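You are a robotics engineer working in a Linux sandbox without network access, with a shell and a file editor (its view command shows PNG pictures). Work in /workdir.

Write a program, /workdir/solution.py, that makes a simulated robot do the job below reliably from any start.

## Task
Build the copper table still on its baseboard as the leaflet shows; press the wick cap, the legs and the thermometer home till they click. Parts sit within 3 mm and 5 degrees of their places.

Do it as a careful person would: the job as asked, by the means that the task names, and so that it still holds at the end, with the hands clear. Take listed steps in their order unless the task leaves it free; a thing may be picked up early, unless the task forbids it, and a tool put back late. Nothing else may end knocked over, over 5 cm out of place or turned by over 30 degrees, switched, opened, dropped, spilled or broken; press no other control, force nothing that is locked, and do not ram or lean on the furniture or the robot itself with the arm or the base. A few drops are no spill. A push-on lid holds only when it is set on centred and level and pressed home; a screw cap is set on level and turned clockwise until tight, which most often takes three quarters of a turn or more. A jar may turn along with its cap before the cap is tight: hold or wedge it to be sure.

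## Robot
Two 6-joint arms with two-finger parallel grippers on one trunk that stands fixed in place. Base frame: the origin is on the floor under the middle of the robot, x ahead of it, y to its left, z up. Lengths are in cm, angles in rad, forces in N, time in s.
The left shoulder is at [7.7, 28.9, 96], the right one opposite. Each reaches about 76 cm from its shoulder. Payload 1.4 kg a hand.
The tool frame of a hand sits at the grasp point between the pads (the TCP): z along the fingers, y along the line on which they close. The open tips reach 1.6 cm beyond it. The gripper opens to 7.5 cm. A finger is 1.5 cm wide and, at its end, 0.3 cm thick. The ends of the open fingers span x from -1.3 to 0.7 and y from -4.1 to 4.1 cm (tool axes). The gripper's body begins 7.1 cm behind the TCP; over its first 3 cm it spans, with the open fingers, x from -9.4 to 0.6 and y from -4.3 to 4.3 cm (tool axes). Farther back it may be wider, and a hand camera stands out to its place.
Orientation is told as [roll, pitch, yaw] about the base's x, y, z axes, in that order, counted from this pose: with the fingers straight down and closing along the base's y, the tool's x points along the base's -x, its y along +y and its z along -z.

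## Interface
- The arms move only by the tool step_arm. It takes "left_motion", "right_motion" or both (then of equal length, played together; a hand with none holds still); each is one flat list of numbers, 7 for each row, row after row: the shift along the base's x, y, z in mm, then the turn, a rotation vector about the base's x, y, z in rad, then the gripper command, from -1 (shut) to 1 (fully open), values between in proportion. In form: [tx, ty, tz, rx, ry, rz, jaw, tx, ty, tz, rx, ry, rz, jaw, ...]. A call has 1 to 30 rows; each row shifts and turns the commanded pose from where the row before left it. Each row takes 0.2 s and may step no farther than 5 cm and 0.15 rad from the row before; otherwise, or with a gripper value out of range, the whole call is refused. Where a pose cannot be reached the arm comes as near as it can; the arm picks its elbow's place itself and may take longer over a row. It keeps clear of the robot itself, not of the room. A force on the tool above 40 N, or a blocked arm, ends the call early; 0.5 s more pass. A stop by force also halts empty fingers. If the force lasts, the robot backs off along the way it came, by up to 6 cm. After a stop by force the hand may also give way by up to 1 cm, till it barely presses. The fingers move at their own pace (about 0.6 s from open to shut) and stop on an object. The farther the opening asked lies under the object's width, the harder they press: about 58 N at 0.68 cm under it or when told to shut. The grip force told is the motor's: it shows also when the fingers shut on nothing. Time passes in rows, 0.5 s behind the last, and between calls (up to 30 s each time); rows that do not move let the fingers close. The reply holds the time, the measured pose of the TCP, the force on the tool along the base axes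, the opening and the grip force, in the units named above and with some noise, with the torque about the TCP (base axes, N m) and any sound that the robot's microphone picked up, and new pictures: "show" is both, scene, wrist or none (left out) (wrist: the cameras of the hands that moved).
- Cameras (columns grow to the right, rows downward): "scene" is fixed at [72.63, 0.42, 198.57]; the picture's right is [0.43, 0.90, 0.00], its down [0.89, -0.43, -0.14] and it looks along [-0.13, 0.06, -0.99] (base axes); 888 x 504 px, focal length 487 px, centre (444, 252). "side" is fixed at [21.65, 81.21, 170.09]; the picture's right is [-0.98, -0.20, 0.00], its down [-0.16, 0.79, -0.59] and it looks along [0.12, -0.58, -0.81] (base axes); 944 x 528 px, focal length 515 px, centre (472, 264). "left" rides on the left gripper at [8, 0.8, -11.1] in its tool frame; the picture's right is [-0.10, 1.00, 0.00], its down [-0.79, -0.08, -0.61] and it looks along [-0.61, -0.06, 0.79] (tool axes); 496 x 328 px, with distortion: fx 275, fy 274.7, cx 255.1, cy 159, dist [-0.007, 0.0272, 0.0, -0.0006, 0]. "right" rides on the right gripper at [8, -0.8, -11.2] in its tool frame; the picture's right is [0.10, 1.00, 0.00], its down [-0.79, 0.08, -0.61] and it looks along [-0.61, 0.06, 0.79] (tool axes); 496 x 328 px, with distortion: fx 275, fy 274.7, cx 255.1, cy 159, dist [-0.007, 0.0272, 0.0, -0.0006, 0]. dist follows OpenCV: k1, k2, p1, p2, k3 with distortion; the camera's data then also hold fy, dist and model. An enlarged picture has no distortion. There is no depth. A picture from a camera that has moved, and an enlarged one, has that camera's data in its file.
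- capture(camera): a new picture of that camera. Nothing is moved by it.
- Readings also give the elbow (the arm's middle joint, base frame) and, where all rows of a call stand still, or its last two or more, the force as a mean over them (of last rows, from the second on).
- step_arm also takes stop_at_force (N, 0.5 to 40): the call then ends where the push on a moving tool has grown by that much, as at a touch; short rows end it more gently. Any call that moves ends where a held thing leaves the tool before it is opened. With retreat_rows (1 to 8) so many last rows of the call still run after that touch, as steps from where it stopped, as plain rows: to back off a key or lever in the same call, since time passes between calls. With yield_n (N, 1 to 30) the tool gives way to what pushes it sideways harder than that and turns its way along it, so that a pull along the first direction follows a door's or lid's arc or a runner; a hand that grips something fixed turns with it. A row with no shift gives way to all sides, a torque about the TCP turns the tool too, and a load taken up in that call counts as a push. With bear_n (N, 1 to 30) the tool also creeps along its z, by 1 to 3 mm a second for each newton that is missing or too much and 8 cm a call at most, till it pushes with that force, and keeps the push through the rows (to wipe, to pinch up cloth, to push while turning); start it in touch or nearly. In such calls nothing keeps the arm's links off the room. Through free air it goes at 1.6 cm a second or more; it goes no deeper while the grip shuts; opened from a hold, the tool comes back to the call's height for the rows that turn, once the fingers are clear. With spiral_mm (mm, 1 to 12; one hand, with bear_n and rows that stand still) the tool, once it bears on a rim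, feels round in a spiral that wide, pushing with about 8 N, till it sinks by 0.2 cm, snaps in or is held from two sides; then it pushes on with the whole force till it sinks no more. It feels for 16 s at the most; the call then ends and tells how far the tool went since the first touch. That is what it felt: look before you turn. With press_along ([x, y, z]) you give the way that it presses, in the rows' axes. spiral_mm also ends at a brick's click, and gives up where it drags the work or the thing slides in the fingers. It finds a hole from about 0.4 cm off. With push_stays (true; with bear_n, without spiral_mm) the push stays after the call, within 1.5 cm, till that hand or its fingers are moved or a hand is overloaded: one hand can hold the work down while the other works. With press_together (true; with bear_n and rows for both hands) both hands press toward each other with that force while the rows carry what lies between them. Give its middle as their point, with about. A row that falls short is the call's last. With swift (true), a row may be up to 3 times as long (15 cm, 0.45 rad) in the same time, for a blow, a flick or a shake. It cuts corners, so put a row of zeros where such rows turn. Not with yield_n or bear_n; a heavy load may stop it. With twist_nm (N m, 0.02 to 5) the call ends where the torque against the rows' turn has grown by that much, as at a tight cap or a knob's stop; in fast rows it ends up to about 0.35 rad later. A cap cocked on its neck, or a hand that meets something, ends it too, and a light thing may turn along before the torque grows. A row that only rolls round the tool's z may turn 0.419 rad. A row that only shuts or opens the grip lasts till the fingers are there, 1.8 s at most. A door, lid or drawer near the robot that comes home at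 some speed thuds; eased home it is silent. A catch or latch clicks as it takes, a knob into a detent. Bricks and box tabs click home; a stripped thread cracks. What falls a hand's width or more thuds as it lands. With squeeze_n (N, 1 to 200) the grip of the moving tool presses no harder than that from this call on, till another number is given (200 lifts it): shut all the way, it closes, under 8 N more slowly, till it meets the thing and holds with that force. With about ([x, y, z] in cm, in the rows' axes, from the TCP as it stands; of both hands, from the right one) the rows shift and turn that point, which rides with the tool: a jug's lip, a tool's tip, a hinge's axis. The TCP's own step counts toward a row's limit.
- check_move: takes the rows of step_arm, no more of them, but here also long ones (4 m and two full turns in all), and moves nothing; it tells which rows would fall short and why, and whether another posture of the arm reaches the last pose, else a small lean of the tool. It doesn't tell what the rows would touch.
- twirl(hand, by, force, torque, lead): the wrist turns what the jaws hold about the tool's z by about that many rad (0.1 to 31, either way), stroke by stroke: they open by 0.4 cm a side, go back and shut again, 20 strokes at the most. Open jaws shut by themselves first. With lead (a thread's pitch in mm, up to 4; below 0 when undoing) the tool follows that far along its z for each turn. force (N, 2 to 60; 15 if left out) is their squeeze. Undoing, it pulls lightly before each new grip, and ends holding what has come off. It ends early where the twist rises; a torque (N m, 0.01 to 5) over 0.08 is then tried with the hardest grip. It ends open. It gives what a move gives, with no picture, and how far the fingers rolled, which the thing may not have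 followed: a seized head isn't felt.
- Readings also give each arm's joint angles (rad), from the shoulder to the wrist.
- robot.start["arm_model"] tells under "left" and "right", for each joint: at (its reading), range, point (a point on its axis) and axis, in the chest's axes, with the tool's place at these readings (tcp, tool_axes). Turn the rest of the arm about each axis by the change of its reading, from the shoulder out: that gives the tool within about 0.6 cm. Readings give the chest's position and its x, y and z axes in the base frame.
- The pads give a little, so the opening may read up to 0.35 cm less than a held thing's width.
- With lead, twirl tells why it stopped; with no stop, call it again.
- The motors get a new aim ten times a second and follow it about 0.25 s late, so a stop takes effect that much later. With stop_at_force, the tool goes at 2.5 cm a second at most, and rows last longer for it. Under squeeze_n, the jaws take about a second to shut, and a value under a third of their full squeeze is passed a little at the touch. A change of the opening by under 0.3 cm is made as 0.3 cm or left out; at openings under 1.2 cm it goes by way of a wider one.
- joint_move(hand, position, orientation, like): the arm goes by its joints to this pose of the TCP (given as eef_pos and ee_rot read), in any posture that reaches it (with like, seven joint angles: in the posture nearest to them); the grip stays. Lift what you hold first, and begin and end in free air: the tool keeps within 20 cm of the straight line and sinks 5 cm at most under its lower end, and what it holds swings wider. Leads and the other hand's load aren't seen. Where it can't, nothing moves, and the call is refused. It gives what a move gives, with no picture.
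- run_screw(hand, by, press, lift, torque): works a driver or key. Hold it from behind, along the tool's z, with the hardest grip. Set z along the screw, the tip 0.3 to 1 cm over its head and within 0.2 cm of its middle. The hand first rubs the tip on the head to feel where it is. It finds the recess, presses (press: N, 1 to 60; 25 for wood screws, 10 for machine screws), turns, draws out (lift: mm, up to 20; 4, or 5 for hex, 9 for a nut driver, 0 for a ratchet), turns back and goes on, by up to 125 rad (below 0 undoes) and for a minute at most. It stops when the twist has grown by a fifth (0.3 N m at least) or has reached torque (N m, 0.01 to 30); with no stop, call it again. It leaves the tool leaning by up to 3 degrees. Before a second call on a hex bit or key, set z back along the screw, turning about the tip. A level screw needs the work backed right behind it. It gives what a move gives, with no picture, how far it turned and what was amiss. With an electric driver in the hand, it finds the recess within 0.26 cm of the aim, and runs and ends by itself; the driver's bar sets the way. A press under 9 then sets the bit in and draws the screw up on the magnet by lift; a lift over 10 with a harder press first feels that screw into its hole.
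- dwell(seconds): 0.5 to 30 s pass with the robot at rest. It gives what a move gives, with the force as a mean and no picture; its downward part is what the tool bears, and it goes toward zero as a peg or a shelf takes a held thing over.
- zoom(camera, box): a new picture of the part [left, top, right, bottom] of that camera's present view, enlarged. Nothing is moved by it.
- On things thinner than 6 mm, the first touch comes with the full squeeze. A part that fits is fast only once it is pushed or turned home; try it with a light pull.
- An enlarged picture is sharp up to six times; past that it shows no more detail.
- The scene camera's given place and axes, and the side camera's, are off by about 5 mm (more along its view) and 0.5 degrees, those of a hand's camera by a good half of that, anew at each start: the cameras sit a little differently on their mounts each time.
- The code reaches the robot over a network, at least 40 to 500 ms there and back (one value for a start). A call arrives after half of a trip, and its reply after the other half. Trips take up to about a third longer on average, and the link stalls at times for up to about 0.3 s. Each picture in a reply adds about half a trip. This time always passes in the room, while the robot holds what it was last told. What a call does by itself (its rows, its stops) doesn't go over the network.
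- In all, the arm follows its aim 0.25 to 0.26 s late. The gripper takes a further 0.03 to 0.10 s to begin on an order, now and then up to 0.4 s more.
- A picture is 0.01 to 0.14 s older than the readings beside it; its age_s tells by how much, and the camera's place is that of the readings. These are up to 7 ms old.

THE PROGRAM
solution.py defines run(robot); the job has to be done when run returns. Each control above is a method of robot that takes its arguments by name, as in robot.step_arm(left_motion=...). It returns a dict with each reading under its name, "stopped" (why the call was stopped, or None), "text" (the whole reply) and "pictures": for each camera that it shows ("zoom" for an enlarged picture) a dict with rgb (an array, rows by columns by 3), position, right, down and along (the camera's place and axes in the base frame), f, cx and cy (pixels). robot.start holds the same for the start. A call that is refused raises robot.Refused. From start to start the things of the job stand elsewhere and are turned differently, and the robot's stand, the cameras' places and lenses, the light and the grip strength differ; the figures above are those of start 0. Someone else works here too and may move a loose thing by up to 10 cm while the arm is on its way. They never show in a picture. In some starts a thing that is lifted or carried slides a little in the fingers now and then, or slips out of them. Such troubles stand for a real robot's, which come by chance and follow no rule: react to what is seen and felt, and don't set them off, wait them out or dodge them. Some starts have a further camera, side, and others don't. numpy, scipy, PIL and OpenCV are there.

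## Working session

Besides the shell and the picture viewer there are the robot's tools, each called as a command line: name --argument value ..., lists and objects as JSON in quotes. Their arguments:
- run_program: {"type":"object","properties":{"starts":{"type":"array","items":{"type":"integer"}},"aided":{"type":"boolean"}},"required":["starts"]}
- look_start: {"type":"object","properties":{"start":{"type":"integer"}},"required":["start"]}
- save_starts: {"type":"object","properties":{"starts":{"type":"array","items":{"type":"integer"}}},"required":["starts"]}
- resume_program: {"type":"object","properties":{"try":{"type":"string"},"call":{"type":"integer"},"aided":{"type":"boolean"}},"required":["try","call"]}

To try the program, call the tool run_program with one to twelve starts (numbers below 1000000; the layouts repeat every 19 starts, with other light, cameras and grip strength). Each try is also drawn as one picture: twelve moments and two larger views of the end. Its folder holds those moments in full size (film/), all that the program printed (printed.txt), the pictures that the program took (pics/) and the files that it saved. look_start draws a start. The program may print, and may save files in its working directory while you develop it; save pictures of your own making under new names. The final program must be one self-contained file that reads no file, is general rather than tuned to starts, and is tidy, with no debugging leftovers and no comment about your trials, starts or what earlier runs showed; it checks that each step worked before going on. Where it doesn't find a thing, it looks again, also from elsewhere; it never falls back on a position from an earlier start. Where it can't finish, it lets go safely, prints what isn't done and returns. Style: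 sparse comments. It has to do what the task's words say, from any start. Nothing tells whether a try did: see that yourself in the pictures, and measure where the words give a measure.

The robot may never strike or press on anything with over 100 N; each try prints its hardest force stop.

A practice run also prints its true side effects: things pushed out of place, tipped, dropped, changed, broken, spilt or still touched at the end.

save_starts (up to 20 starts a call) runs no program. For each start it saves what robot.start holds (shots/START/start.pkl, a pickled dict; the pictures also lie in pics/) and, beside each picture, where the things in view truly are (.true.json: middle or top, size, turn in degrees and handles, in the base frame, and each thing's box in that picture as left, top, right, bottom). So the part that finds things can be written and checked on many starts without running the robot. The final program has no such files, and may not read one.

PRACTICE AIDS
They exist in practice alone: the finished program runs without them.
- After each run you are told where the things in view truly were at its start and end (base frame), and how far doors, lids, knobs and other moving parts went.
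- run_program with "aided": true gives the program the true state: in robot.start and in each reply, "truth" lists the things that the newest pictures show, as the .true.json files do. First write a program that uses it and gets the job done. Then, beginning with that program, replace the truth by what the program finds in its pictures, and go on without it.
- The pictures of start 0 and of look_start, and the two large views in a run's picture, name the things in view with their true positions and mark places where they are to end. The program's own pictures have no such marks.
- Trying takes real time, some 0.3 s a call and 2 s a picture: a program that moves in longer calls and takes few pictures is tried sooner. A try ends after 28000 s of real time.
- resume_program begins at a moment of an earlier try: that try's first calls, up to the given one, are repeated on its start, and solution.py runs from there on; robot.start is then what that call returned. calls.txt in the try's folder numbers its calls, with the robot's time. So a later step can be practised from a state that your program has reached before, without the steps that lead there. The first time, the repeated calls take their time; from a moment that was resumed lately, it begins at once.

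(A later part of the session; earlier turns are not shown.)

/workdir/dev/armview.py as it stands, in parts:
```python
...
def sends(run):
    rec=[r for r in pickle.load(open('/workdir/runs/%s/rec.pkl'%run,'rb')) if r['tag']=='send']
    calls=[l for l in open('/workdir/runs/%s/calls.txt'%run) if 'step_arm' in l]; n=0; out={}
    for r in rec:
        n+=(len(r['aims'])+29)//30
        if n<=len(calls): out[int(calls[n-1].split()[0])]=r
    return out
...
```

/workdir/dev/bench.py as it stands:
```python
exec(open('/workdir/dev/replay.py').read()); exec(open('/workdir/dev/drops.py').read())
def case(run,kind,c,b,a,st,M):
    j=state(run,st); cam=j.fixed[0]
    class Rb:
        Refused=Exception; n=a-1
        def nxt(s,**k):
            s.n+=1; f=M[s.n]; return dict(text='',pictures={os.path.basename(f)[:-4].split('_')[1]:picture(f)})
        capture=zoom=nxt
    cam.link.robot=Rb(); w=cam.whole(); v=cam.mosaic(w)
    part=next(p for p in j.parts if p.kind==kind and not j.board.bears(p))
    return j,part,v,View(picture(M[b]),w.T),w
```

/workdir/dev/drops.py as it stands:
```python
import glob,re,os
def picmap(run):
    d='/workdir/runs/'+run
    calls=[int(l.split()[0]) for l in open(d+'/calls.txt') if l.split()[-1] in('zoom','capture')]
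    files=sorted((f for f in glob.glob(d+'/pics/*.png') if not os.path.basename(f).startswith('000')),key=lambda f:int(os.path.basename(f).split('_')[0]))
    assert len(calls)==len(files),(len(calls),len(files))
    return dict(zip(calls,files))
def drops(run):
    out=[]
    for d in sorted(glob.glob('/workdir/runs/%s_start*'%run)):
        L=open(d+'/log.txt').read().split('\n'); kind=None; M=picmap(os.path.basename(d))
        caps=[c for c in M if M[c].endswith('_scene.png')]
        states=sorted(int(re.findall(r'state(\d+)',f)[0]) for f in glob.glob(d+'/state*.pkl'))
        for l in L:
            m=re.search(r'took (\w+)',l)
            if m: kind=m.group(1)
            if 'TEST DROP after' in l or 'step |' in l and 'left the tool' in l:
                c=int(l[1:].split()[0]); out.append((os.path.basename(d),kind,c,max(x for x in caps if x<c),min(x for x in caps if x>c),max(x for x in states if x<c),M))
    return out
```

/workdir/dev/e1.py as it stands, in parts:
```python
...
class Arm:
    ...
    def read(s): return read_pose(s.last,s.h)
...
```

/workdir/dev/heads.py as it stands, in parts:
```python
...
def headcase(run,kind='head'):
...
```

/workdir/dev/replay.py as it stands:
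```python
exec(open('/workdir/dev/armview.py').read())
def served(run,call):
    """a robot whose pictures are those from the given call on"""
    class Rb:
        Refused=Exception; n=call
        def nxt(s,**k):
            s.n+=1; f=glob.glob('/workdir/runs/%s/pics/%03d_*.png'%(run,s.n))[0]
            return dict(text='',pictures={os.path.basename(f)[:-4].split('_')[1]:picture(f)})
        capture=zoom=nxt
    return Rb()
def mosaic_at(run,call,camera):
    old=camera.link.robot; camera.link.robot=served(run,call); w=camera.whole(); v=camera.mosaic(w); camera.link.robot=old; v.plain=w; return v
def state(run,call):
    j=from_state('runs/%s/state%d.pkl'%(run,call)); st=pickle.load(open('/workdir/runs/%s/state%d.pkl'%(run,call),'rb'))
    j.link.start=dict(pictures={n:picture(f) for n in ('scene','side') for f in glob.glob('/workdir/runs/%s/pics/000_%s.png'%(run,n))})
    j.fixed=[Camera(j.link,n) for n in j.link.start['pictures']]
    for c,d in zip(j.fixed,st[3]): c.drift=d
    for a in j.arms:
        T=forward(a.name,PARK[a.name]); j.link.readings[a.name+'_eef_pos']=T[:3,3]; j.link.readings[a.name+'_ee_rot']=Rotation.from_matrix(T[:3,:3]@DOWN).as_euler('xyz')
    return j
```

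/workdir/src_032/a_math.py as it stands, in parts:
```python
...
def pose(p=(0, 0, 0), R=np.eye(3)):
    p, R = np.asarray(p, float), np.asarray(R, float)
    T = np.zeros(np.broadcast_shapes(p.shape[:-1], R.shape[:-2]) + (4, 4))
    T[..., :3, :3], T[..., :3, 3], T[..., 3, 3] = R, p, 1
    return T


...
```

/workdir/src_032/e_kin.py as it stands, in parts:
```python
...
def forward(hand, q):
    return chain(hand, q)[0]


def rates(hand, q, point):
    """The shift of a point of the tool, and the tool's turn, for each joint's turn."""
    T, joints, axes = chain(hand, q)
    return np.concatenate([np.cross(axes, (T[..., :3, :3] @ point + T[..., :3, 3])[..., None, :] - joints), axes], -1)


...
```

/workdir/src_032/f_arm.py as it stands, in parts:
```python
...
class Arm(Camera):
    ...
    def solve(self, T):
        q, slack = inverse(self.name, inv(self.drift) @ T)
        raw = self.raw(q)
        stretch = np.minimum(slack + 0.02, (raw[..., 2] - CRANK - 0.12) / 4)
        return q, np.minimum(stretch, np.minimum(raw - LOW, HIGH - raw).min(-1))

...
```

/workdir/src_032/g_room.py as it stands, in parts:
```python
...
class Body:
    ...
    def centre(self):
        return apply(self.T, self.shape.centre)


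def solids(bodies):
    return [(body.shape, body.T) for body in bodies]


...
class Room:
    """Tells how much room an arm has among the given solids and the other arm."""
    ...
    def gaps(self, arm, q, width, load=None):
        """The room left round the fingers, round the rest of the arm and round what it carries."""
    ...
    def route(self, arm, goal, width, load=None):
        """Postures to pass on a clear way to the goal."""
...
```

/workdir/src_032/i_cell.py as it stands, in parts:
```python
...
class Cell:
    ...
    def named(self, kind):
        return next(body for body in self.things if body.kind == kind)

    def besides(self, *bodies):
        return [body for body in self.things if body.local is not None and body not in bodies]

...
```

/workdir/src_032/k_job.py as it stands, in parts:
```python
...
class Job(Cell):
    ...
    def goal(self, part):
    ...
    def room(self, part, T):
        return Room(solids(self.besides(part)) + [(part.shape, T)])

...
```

```bash
cd /workdir; cat dev/armview.py | head -60; cat dev/heads.py | head -50; sed -n 755,790p runs/032_start107/calls.txt | cut -c1-220; cat runs/032_start107/printed.txt | tail -20
```

```text
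__name__='x'; exec(open('/workdir/dev/fake.py').read()); os.chdir('/workdir')
from PIL import Image
def sends(run):
    rec=[r for r in pickle.load(open('/workdir/runs/%s/rec.pkl'%run,'rb')) if r['tag']=='send']
    calls=[l for l in open('/workdir/runs/%s/calls.txt'%run) if 'step_arm' in l]; n=0; out={}
    for r in rec:
        n+=(len(r['aims'])+29)//30
        if n<=len(calls): out[int(calls[n-1].split()[0])]=r
    return out
def picture(path):
    d=json.load(open(path[:-4]+'.json')); d['rgb']=np.array(Image.open(path).convert('RGB')); return d
def over(view,arm,q,k=1):
    img=cv2.resize(view.rgb,None,fx=k,fy=k,interpolation=cv2.INTER_CUBIC); img=np.uint8(255*(img/255.)**0.6)
    P=balls(arm,q,4.0)[len(FINGERS):]; R=RADII[len(FINGERS):]; m=np.zeros(img.shape[:2],np.uint8)
    for p,r in zip(P,R):
        z=apply(inv(view.T),p)[2]
        if z>r: cv2.circle(m,tuple((view.project(p)*k).astype(int)),int(k*r*view.f/z),1,-1)
    cv2.drawContours(img,cv2.findContours(m,cv2.RETR_LIST,cv2.CHAIN_APPROX_NONE)[0],-1,(0,255,255),1)
    J=apply(arm.drift,chain(arm.name,q)[1]); uv=(view.project(J)*k).astype(int)
    for a,b in zip(uv,uv[1:]): cv2.line(img,tuple(a),tuple(b),(255,0,0),1); cv2.circle(img,tuple(b),3,(255,0,0),-1)
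    return img
exec(open('/workdir/dev/legs.py').read())
def headcase(run,kind='head'):
    L=open('/workdir/runs/%s/log.txt'%run).read().split('\n')
    for i,l in enumerate(L):
        if 'STEP %s 0'%kind not in l: continue
        c=dict(run=run,st=int(l[1:].split()[0]),ev=[],kind=kind); regs=[]
        for l in L[i+1:]:
            if not l.startswith('['): continue
            n=int(l[1:].split()[0])
            if 'set down' in l or 'MISHAP' in l: return None
            m=re.search(r'choose %s \S+ (\w+)'%kind,l)
            if m: c['arm']=m[1]
            if 'spot '+kind in l: c['ev'].append(('spot',n))
            if 'took '+kind in l: c['w']=float(l.split()[5])
            if '  post ' in l: c['ev'].append(('post',l.split()[-1]))
            if 'gauge '+kind in l and not any(e[0]=='post' for e in c['ev']) and ('gauge',n) not in c['ev']: c['ev'].append(('gauge',n))
            if ' register ' in l: regs.append(n)
            if '   measure [' in l: c['ev'].append(('measure',regs)); regs=[]
            if 'SEATED' in l: c['ev'].append(('seat',regs))
            if 'glance' in l: c['glance']=n; return c
def scan(views,part,others,angles):
    T,(can,spout)=part.T,map(Shape,part.shape.solids)
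    return [Fit(views,[(spout,np.eye(4))],T@spin(a*DEG),belief(0.02,[0.1,0.1,0.2],T[:3,:3]),[*others,(can,T)],(3,)) for a in angles]
def play(c,each=None,most=99):
    j=state(c['run'],c['st']); M=picmap(c['run']); arm=j.arms[c['arm']=='right']; other=j.other(arm); part=j.named(c['kind']); spots=0; gauges=0; ms=0
    for what,n in c['ev']:
        if what=='spot':
            pic=picture(M[n]); stand(j,arm,pic,c['w']+1.4); serve(j,[pic]); j.spot(arm,part,*((0.5,3) if spots==0 else (0.15,1))); spots+=1
        elif what=='gauge':
            if gauges==0:
                held=inv(arm.T)@part.T; z=KIT[part.kind].pads[0][0]
                if part.kind=='head': held=shifted(held,PAD-apply(held,z*EZ))
                part.parent,part.local,part.width,arm.load=arm,held,c['w'],part
            pic=picture(M[n]); stand(j,arm,pic,c['w']); serve(j,[pic]); v=arm.look(part.centre,5)
            j.gauge(arm,[v],*((0.25,4) if gauges==0 else (0.4,8))); gauges+=1
            if each: each('gauge',j,arm,part,[v])
        elif what=='post': watcher=next(x for x in j.arms+j.fixed if x.name==n); wide=True
        elif what=='measure':
            pics=[picture(M[k]) for k in n]; stand(j,arm,pics[0],c['w'])
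            if watcher is other: stand(j,other,pics[1],7.5)
            got=[]; reg=j.register
            def register(*a,**k):
                if not pics:
                    v=got[-1]; v=View(dict(rgb=v.rgb,f=v.f,cx=v.c[0]+.5,cy=v.c[1]+.5),v.T); v.tied=False; return v
                got.append(reg(*a,**k)); return got[-1]
            j.register=register; serve(j,pics); d=j.measure(arm,watcher,j.goal(part),wide); wide=False; del j.register
            if each: each('measure',j,arm,part,got)
            ms+=1
            if ms>=most: break
    return j
755 1262.5 s zoom
756 1263.0 s zoom
757 1263.9 s zoom
758 1265.9 s zoom
759 1272.9 s step_arm
760 1274.3 s step_arm
761 1274.5 s zoom
762 1275.1 s zoom
763 1276.0 s zoom
764 1278.0 s zoom
765 1282.9 s step_arm
766 1284.5 s step_arm
767 1286.2 s step_arm
768 1286.4 s zoom
769 1287.0 s zoom
770 1287.6 s zoom
771 1289.3 s zoom
772 1297.7 s step_arm
773 1299.1 s step_arm
774 1300.9 s step_arm
775 1304.2 s step_arm
776 1305.4 s step_arm
777 1307.6 s step_arm
Trying again, as there is no clear way for the right arm.
Trying again, as there is no clear way for the right arm.
Trying again, as there is no clear way for the right arm.
Trying again, as there is no clear way for the right arm.
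Trying again, as there is no clear way for the right arm.
Trying again, as there is no clear way for the right arm.
Trying again, as there is no clear way for the right arm.
Trying again, as there is no clear way for the right arm.
Trying again, as there is no clear way for the right arm.
Trying again, as there is no clear way for the right arm.
Trying again, as there is no clear way for the right arm.
Trying again, as there is no clear way for the right arm.
Trying again, as there is no clear way for the right arm.
Not in place: thermometer.
```

```bash
cd /workdir; cat > /tmp/c107.py <<'E'
import sys; sys.argv=['x']
exec(open('/workdir/dev/bench.py').read())
rn='032_start107'
j=state(rn,681); S=sends(rn)
print([ (k,list(S[k].keys())) for k in (767,)])
for k in (765,766,767,772,773,774,775,776,777):
    r=S[k]; print(k,r.get('arm'),{a:np.round(b,3) if isinstance(b,np.ndarray) and b.size<8 else None for a,b in r.items() if a not in('aims','tag')})
E
python3 /tmp/c107.py; sed -n '/def stand/,/^def /p' dev/legs.py; sed -n '/def way_out/,/^def /p' src/h_plan.py
```

```text
[(767, ['tag', 'who', 'hand', 'raw0', 'lead0', 'aims', 'raw1'])]
765 None {'who': None, 'hand': None, 'raw0': array([0.56, 0.68, 1.02, 0.6 , 0.01, 0.05]), 'lead0': array([0., 0., 0., 0., 0., 0.]), 'raw1': array([0.56, 0.68, 1.02, 0.6 , 0.01, 0.05])}
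766 None {'who': None, 'hand': None, 'raw0': array([0.56, 0.68, 1.02, 0.6 , 0.01, 0.05]), 'lead0': array([ 0.,  0., -0.,  0., -0.,  0.]), 'raw1': array([0.56, 0.68, 1.03, 0.59, 0.  , 0.05])}
767 None {'who': None, 'hand': None, 'raw0': array([0.56, 0.68, 1.03, 0.59, 0.  , 0.05]), 'lead0': array([-0.,  0., -0.,  0.,  0., -0.]), 'raw1': array([0.55, 0.53, 1.11, 0.63, 0.01, 0.05])}
772 None {'who': None, 'hand': None, 'raw0': array([-0.24,  0.28,  2.07, -0.33, -0.71,  0.29]), 'lead0': array([-0.  ,  0.01,  0.  , -0.  , -0.  ,  0.  ]), 'raw1': array([ 1.42, -0.26,  1.93,  1.29,  0.07, -0.04])}
773 None {'who': None, 'hand': None, 'raw0': array([0.56, 0.53, 1.11, 0.63, 0.01, 0.05]), 'lead0': array([0., 0., 0., 0., 0., 0.]), 'raw1': array([0.56, 0.53, 1.11, 0.65, 0.01, 0.05])}
774 None {'who': None, 'hand': None, 'raw0': array([0.56, 0.53, 1.11, 0.65, 0.01, 0.05]), 'lead0': array([0., 0., 0., 0., 0., 0.]), 'raw1': array([0.55, 0.59, 0.94, 0.78, 0.01, 0.05])}
775 None {'who': None, 'hand': None, 'raw0': array([0.55, 0.59, 0.94, 0.78, 0.01, 0.05]), 'lead0': array([-0.  , -0.02, -0.04, -0.2 , -0.01,  0.  ]), 'raw1': array([0.55, 0.64, 0.95, 0.91, 0.01, 0.04])}
776 None {'who': None, 'hand': None, 'raw0': array([0.55, 0.64, 0.95, 0.91, 0.01, 0.04]), 'lead0': array([0., 0., 0., 0., 0., 0.]), 'raw1': array([0.55, 0.69, 0.77, 1.04, 0.01, 0.04])}
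777 None {'who': None, 'hand': None, 'raw0': array([0.55, 0.69, 0.77, 1.04, 0.01, 0.04]), 'lead0': array([0., 0., 0., 0., 0., 0.]), 'raw1': array([0.55, 0.87, 0.37, 1.29, 0.01, 0.04])}
def stand(j,arm,pic,width=None):
    T=camera_pose(pic)@inv(arm.given_mount); r=j.link.readings
    r[arm.name+'_eef_pos']=T[:3,3]; r[arm.name+'_ee_rot']=Rotation.from_matrix(T[:3,:3]@DOWN).as_euler('xyz')
    if width is not None: r[arm.name+'_grip_width']=width
def serve(j,pics):
def way_out(arm, room, T, width, rise):
    """The shift that takes open fingers clear of a part, if there is one and the hand can also rise."""
    back = -T[:3, 2]
    ways = unit([back, 2 * back + EZ, back + EZ, back + 2.5 * EZ, EZ, back - 0.4 * EZ, EZ]) * np.r_[np.full(6, 4.5), rise][:, None]
    q, slack = arm.solve(shifted(T, ways[:, None] * np.linspace(0.2, 1, 5)[:, None]))
    gaps = room.gaps(arm, q, width)
    score = np.minimum(gaps[..., 0], 0.6).mean(1) + 0.3 * gaps[:, -1, :2].min(1) - 0.02 * np.arange(7)
    ok = (slack.min(1) > 0.01) & (gaps[..., :2].min((1, 2)) > 0.05)
    if slack[-1].min() > 0.01 and gaps[-1, :, 1].min() > 0.05 and ok[:-1].any():
        return ways[np.argmax(np.where(ok, score, -9)[:-1])]


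SIGHT = unit([-0.4, 0, 0.92])


def vantages(arm, room, point, ranges, lowest=0):
```

```bash
cd /workdir; cat > /tmp/c107.py <<'E'
import sys; sys.argv=['x']
exec(open('/workdir/dev/bench.py').read())
rn='032_start107'
j=state(rn,681); S=sends(rn)
def setq(arm,raw,w):
    T=forward(arm.name,raw); r=j.link.readings
    r[arm.name+'_eef_pos']=T[:3,3]; r[arm.name+'_ee_rot']=Rotation.from_matrix(T[:3,:3]@DOWN).as_euler('xyz'); r[arm.name+'_grip_width']=w; arm.jaw=w
head=j.named('head'); head.put(j.goal(head),j.named('sieve'))
L,Rr=j.arms
E
cat > /tmp/c107b.py <<'E'
exec(open('/tmp/c107.py').read())
for k in (765,767,773,774,775,776,777):
    setq(Rr,S[k]['raw1'],3.58); room=Room(solids(j.besides()),L)
    print(k,Rr.q.round(2),Rr.T[:3,3].round(1),Rr.T[:3,2].round(2),room.gaps(Rr,Rr.q,3.58), room.gaps(Rr,PARK['right'],3.58), Rr.solve(Rr.T)[1])
    t=time.time()
    try: print(room.route(Rr,PARK['right'],3.58).round(2))
    except Mishap as e: print(e)
    print(time.time()-t)
for b in j.besides(): print(b.kind,b.centre.round(1))
E
python3 /tmp/c107b.py
```

```text
765 [0.56 0.68 1.04 0.61 0.02 0.01] [55.   1.  99.5] [ 0.62  0.4  -0.68] [0.6 2.  2. ] [2. 2. 2.] 0.1661741841908214
[[ 0.56  0.58  1.04  0.61  0.02  0.01]
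 [-1.45 -0.25  1.95  1.3   0.    0.  ]]
0.059018850326538086
767 [0.55 0.53 1.13 0.64 0.02 0.01] [ 52.6  -0.5 103.7] [ 0.63  0.41 -0.66] [2. 2. 2.] [2. 2. 2.] 0.18797589660518174
[[-1.45 -0.25  1.95  1.3   0.    0.  ]]
0.019688844680786133
773 [0.55 0.53 1.13 0.66 0.02 0.01] [ 52.4  -0.7 103.4] [ 0.62  0.4  -0.67] [2. 2. 2.] [2. 2. 2.] 0.1873715757372588
[[-1.45 -0.25  1.95  1.3   0.    0.  ]]
0.02002692222595215
774 [0.55 0.59 0.96 0.79 0.02 0.01] [ 52.7  -0.6 105. ] [ 0.61  0.39 -0.69] [2. 2. 2.] [2. 2. 2.] 0.14461286570743198
[[-1.45 -0.25  1.95  1.3   0.    0.  ]]
0.019700050354003906
775 [ 0.55  0.64  0.97  0.91  0.02 -0.  ] [ 50.6  -1.9 100.7] [ 0.49  0.32 -0.81] [1.17 2.   2.  ] [2. 2. 2.] 0.14702852438975947
[[ 0.55  0.54  0.97  0.91  0.02 -0.  ]
 [-1.45 -0.25  1.95  1.3   0.    0.  ]]
0.05450892448425293
776 [ 0.55  0.69  0.79  1.05  0.03 -0.  ] [ 50.7  -1.9 102.6] [ 0.49  0.32 -0.81] [1.92 2.   2.  ] [2. 2. 2.] 0.10199033648421857
[[ 0.55  0.59  0.79  1.05  0.03 -0.  ]
 [-1.45 -0.25  1.95  1.3   0.    0.  ]]
0.05816054344177246
777 [ 0.55  0.87  0.39  1.3   0.03 -0.  ] [ 51.1  -1.9 104.2] [ 0.47  0.31 -0.83] [2. 2. 2.] [2. 2. 2.] 0.0026545925421037134
[[-1.45 -0.25  1.95  1.3   0.    0.  ]]
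0.018367767333984375
leaflet [78.2  5.9 87.1]
baseboard [48.1 -3.4 78.5]
block [ 54.  -31.8  75.1]
ring [55.2  1.2 85. ]
boiler [55.3  1.3 87.1]
head [51.1 -1.4 95.1]
cooler [42.8 -6.9 85.9]
sieve [55.2  1.3 90.9]
burner [55.3  1.2 77.6]
cap [55.3  1.2 79.9]
coil [44.3 -5.7 87. ]
thermometer [ 61.8 -32.3  75.8]
leg [58.4 -3.6 80.7]
leg [58.   6.4 80.7]
leg [49.5  0.9 80.7]
glass [38.4 -9.8 78.2]
rest [53.5 33.5 74.9]
```

```bash
cd /workdir; sed -n 799,900p runs/032_start107/log.txt | grep -v "register" | cut -c1-170; cat > /tmp/c107c.py <<'E'
import sys; sys.argv=['x']
exec(open('/workdir/dev/heads.py').read())
rn='032_start107'
c=headcase(rn); print(c)
E
python3 /tmp/c107c.py
```

```text
[681 1124s] STEP head 0 real 1828 cpu 365 mem 336
[681 1124s]   choose head 0.85 right lean 48 z 8.7
[683 1130s]     seek#474 spot head score 0.66 n 126 strain 2.4 [ 0.8 -2.9 -1.6  0.2  0.1 -0.6]
[684 1132s]    trim [-0.8  2.1 -1.2 -0.1 -0.3  0. ]
[686 1136s]    trim [-0.7 -0.6 -0.4 -0.2  0.2  0.1]
[687 1136s]     seek#475 spot head score 0.57 n 165 strain 0.9 [-0.4 -0.1  1.  -0.   0.1  0.3]
[688 1138s]    trim [-1.5 -0.2 -1.1 -0.   0.5 -0.4]
[689 1140s]    trim [ 0.4  0.4  0.5  0.3  0.5 -0.5]
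[692 1143s]     seek#476 gauge head score 0.59 n 163 strain 0.2 [ 0.  -0.5 -0.6  0.8  0.2  0.2]
[692 1143s]   took head w 2.2 local [ 0.  -0.   1.3 -0.7  0.4 -0.2]
[695 1150s]     seek#477 gauge head score 0.60 n 133 strain 0.7 [ 2.1  0.7  0.4 -1.5  2.5  0.4]
[695 1150s]   carried head w 2.2 lean 47
[696 1156s]   post left
[698 1156s]     seek#480 gauge head score 0.58 n 131 strain 0.2 [ 0.7  0.4 -0.3 -0.   0.5 -0.3]
[700 1156s]    respun -0
[700 1156s]     seek#483 measure head score 0.47 n 442 strain 16.4 [-1.2 -0.5 -1.5  1.7 -2.2  0.3]
[700 1156s]    measure [-2.8 -3.6 39.3 -0.5  2.1  0.1]
[701 1168s]    trim [ 0.4 -1.2  4.3  0.  -0.7 -0.1]
[702 1170s]    trim [-0.8 -0.6  0.   0.  -0.4 -0. ]
[703 1172s]    trim [ 0.2  0.2 -2.6  0.  -0.3  0.1]
[705 1172s]     seek#486 gauge head score 0.61 n 131 strain 0.2 [ 0.5  0.2 -0.2  0.1 -0.1 -0. ]
[707 1172s]    respun -0
[707 1172s]     seek#489 measure head score 0.49 n 523 strain 5.6 [-0.9 -0.3 -0.8  0.6 -1.5 -0.1]
[707 1172s]    measure [ 1.3  0.6 36.8  0.7 -1.9 -0.1]
[709 1188s]    trim [-0.7  2.4  1.8  0.3 -0.3  0.2]
[711 1188s]     seek#492 gauge head score 0.60 n 132 strain 0.1 [ 0.1 -0.1 -0.1 -0.1  0.2  0.1]
[713 1188s]    respun 0
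[713 1188s]     seek#495 measure head score 0.49 n 521 strain 1.4 [-0.   0.4 -0.4  0.2 -0.8  0. ]
[713 1188s]    measure [-0.4  2.8 39.   0.4 -0.9  0.3]
[714 1198s]    trim [-0.7 -0.1  1.3 -0.2 -0.6 -0.2]
[716 1198s]     seek#498 gauge head score 0.56 n 132 strain 0.3 [-0.   0.5  0.2  0.2  0.1  0.1]
[718 1198s]    respun 0
[718 1198s]     seek#501 measure head score 0.49 n 519 strain 0.4 [-0.2 -0.3 -0.6 -0.2 -0.4 -0. ]
[718 1198s]    measure [-0.7  0.2 37.1 -0.2 -0.8 -0.2]
[719 1208s]    trim [ 0.7  0.8 -0.6 -0.5 -0.2 -0.5]
[721 1208s]     seek#504 gauge head score 0.55 n 133 strain 0.1 [-0.2 -0.2  0.1 -0.1  0.1 -0.1]
[723 1208s]    respun 0
[723 1208s]     seek#507 measure head score 0.51 n 507 strain 0.3 [ 0.4 -0.2  0.4 -0.1 -0.3  0. ]
[723 1208s]    measure [ 1.1  0.1 35.6 -0.7 -0.4 -0.6]
[724 1216s]    trim [-0.6  0.1  1.3 -0.7 -0.2 -0.4]
[726 1216s]     seek#510 gauge head score 0.55 n 131 strain 0.3 [ 0.2 -0.4  0.  -0.1 -0.1  0.1]
[728 1216s]    respun 0
[728 1216s]     seek#513 measure head score 0.48 n 521 strain 0.1 [-0.1  0.7 -0.1  0.  -0.  -0. ]
[728 1216s]    measure [-0.3  0.2 36.8 -0.8 -0.3 -0.3]
[730 1223s]    lower True 1.38 F [4.6, 2.8, 0.5]
[731 1224s]    trim [-1.  -1.2 -1.8 -1.1  0.1 -0.4]
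[733 1224s]     seek#516 gauge head score 0.55 n 130 strain 0.1 [-0.1  0.  -0.   0.1  0.1  0. ]
[735 1224s]    respun 0
[735 1224s]     seek#519 measure head score 0.53 n 519 strain 0.8 [-1.7 -0.7 -0.6 -0.2  0.  -0.1]
[735 1224s]    measure [-3.1 -2.  16.4 -1.2  0.3 -0.5]
[736 1232s]    trim [-1.4  1.2 -0.4 -0.8 -0.  -0. ]
[738 1232s]     seek#522 gauge head score 0.53 n 129 strain 0.1 [ 0.1 -0.2 -0.   0.  -0.  -0.1]
[740 1232s]    respun 0
[740 1232s]     seek#525 measure head score 0.55 n 515 strain 0.2 [-0.   0.2 -0.2 -0.2 -0.1  0. ]
[740 1232s]    measure [-1.2  1.  16.4 -0.9 -0.2 -0.1]
[741 1241s]    trim [ 2.4 -1.4  0.8 -0.3 -0.2 -0.1]
[743 1241s]     seek#528 gauge head score 0.54 n 129 strain 0.1 [-0.3 -0.2  0.1  0.1  0.  -0. ]
[745 1241s]    respun 0
[745 1241s]     seek#531 measure head score 0.53 n 518 strain 0.4 [ 0.5 -0.4 -0.1 -0.4 -0.2  0. ]
[745 1241s]    measure [ 2.7 -2.1 16.8 -0.6 -0.3 -0.1]
[746 1251s]    trim [ 1.1 -0.2 -0.5 -0.3  0.1  0.2]
[748 1251s]     seek#534 gauge head score 0.54 n 130 strain 0.0 [ 0.2  0.1 -0.1  0.1 -0.1  0.1]
None
```

```bash
cd /workdir; cat > /tmp/c107b.py <<'E'
exec(open('/tmp/c107.py').read())
for k in (773,774,775,776,777):
    r=S[k]; print(k,r['raw0'].round(3).tolist(),r['lead0'].round(3).tolist(),'\n   aim',r['aims'][-1].round(3).tolist(),len(r['aims']),'\n   got',r['raw1'].round(3).tolist())
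F=pose(head.centre)
for a in (0,2,3,4,5,6):
    Rr.drift=F@pose(R=rot(np.array([2.3,-5,0])/5.5*a*DEG))@inv(F)@Rr.stand
    setq(Rr,S[767]['raw1'],3.58); room=Room(solids(j.besides()),L)
    print(a,room.gaps(Rr,Rr.q,3.58), room.gaps(Rr,PARK['right'],3.58))
    try: print(room.route(Rr,PARK['right'],3.58).round(2))
    except Mishap as e: print(e)
E
python3 /tmp/c107b.py; ls runs/032_start107/film; grep -n "" runs/032_start107/log.txt | sed -n 1,15p | cut -c1-200
```

```text
773 [0.555, 0.529, 1.11, 0.634, 0.008, 0.051] [0.0, 0.0, 0.0, 0.0, 0.0, 0.0] 
   aim [0.554, 0.556, 1.11, 0.651, 0.007, 0.046] 2 
   got [0.555, 0.533, 1.109, 0.648, 0.006, 0.051]
774 [0.555, 0.533, 1.109, 0.648, 0.006, 0.051] [0.0, 0.0, 0.0, 0.0, 0.0, 0.0] 
   aim [0.551, 0.584, 0.942, 0.774, 0.009, 0.048] 3 
   got [0.554, 0.592, 0.938, 0.78, 0.009, 0.05]
775 [0.554, 0.592, 0.938, 0.78, 0.009, 0.05] [-0.004, -0.02, -0.035, -0.196, -0.007, 0.001] 
   aim [0.552, 0.587, 0.93, 0.732, 0.007, 0.05] 9 
   got [0.552, 0.636, 0.948, 0.907, 0.013, 0.044]
776 [0.552, 0.636, 0.948, 0.907, 0.013, 0.044] [0.0, 0.0, 0.0, 0.0, 0.0, 0.0] 
   aim [0.548, 0.707, 0.74, 1.053, 0.015, 0.041] 3 
   got [0.551, 0.695, 0.768, 1.041, 0.014, 0.041]
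777 [0.551, 0.695, 0.768, 1.041, 0.014, 0.041] [0.0, 0.0, 0.0, 0.0, 0.0, 0.0] 
   aim [0.547, 0.839, 0.414, 1.26, 0.016, 0.039] 3 
   got [0.546, 0.868, 0.371, 1.29, 0.015, 0.041]
0 [2. 2. 2.] [2. 2. 2.]
[[-1.45 -0.25  1.95  1.3   0.    0.  ]]
2 [2. 2. 2.] [2. 2. 2.]
[[-1.45 -0.25  1.95  1.3   0.    0.  ]]
3 [2. 2. 2.] [2. 2. 2.]
[[-1.45 -0.25  1.95  1.3   0.    0.  ]]
4 [2. 2. 2.] [2.   1.13 2.  ]
[[-1.45 -0.25  1.95  1.3   0.    0.  ]]
5 [2.   1.98 2.  ] [2.   0.19 2.  ]
there is no clear way for the right arm
6 [2.   1.33 2.  ] [ 2.   -0.74  2.  ]
there is no clear way for the right arm
00_0s.png
01_63s.png
02_125s.png
03_185s.png
04_261s.png
05_348s.png
06_523s.png
07_675s.png
08_824s.png
09_947s.png
10_1127s.png
11_1308s.png
1:[2 8s]   glance
2:[12 8s]   find leaflet scene Survey sure 0.85 [78.57  5.87 87.08  1.  ]
3:[12 8s]   find baseboard scene Survey sure 0.8 [48.51 -3.17 78.54  1.  ]
4:[12 8s]   find block scene Survey sure 0.65 [ 54.17 -31.61  75.11   1.  ]
5:[12 8s]   find ring scene Survey sure 0.74 [54.01 33.64 75.8   1.  ]
6:[12 8s]   find boiler scene Survey sure 0.68 [32.3  29.82 78.44  1.  ]
7:[12 8s]   find head scene Survey sure 0.7 [ 39.47 -36.57  78.66   1.  ]
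8:[12 8s]   find cooler scene Survey sure 0.69 [ 26.01 -32.48  77.92   1.  ]
9:[12 8s]   find sieve scene Survey sure 0.75 [38.17 42.01 76.81  1.  ]
10:[12 8s]   find burner scene Survey sure 0.79 [43.63 17.73 75.79  1.  ]
11:[12 8s]   find cap scene Survey sure 0.85 [27.1   9.17 75.3   1.  ]
12:[12 8s]   find coil scene Survey sure 0.73 [ 72.19 -51.38  76.65  -0.02]
13:[12 8s]   find thermometer scene Survey sure 0.52 [ 61.95 -32.17  75.79   0.01]
14:[12 8s]   find glass scene Survey sure 0.5 [ 25.6  -10.87  76.31   1.  ]
15:[12 8s]   find rest scene Survey sure 0.53 [54.05 33.64 74.9   1.  ]
```

```bash
cd /workdir; cat > /tmp/rl.py <<'E'
import sys; sys.argv=['x']
exec(open('/workdir/dev/bench.py').read())
for d in sorted(glob.glob('runs/029*')+glob.glob('runs/030*')+glob.glob('runs/032*')+glob.glob('runs/028*')):
    rn=os.path.basename(d)
    try: S=sends(rn)
    except Exception as e: continue
    for k,r in S.items():
        if np.abs(r['lead0']).max()>1e-3 and np.abs(r['aims'][-1]-r['raw0']-0.25*r['lead0']).max()<1e-5:
            nm='right' if r['hand'] in (None,'right') else 'left'
            J=rates(nm,r['raw0'],np.zeros(3))
            print(rn,k,r['hand'],r['lead0'].round(3).tolist(),'cmd cm %.2f'%(0.75*norm(r['lead0']@J[:,:3])),'moved %.2f'%norm((r['raw1']-r['raw0'])@J[:,:3]), r['raw0'][2].round(2))
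E
python3 /tmp/rl.py
```

```text
028_start68 263 right [-0.0, -0.031, -0.036, -0.146, -0.01, -0.005] cmd cm 4.99 moved 0.21 0.98
028_start68 264 right [0.006, 0.02, -0.001, -0.056, 0.01, 0.005] cmd cm 0.92 moved 0.10 0.95
028_start70 407 left [-0.007, -0.025, -0.034, -0.162, -0.021, -0.012] cmd cm 4.32 moved 0.44 1.06
028_start70 408 left [0.008, 0.036, 0.039, 0.16, 0.008, -0.003] cmd cm 4.65 moved 0.35 1.07
029_start76 661 right [0.005, 0.011, 0.024, 0.158, 0.038, -0.006] cmd cm 3.62 moved 3.46 0.77
029_start77 704 right [-0.002, 0.006, 0.02, 0.141, -0.003, 0.001] cmd cm 3.39 moved 3.63 0.8
029_start77 1089 left [0.011, -0.027, -0.031, -0.133, 0.018, 0.021] cmd cm 3.85 moved 0.34 0.95
029_start77 1111 right [-0.001, -0.012, -0.028, -0.157, -0.008, -0.013] cmd cm 4.32 moved 3.14 0.9
030_start80 205 right [-0.001, -0.027, -0.032, -0.144, 0.006, 0.002] cmd cm 4.71 moved 0.18 0.96
030_start87 261 right [0.01, 0.009, 0.024, 0.121, 0.019, 0.009] cmd cm 3.39 moved 0.34 1.03
032_start106 795 left [0.002, -0.022, -0.032, -0.137, -0.02, 0.016] cmd cm 3.56 moved 0.41 1.23
032_start107 247 right [0.006, -0.022, -0.028, -0.123, 0.023, 0.004] cmd cm 4.10 moved 0.27 0.96
032_start107 775 right [-0.004, -0.02, -0.035, -0.196, -0.007, 0.001] cmd cm 5.03 moved 5.10 0.94
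```

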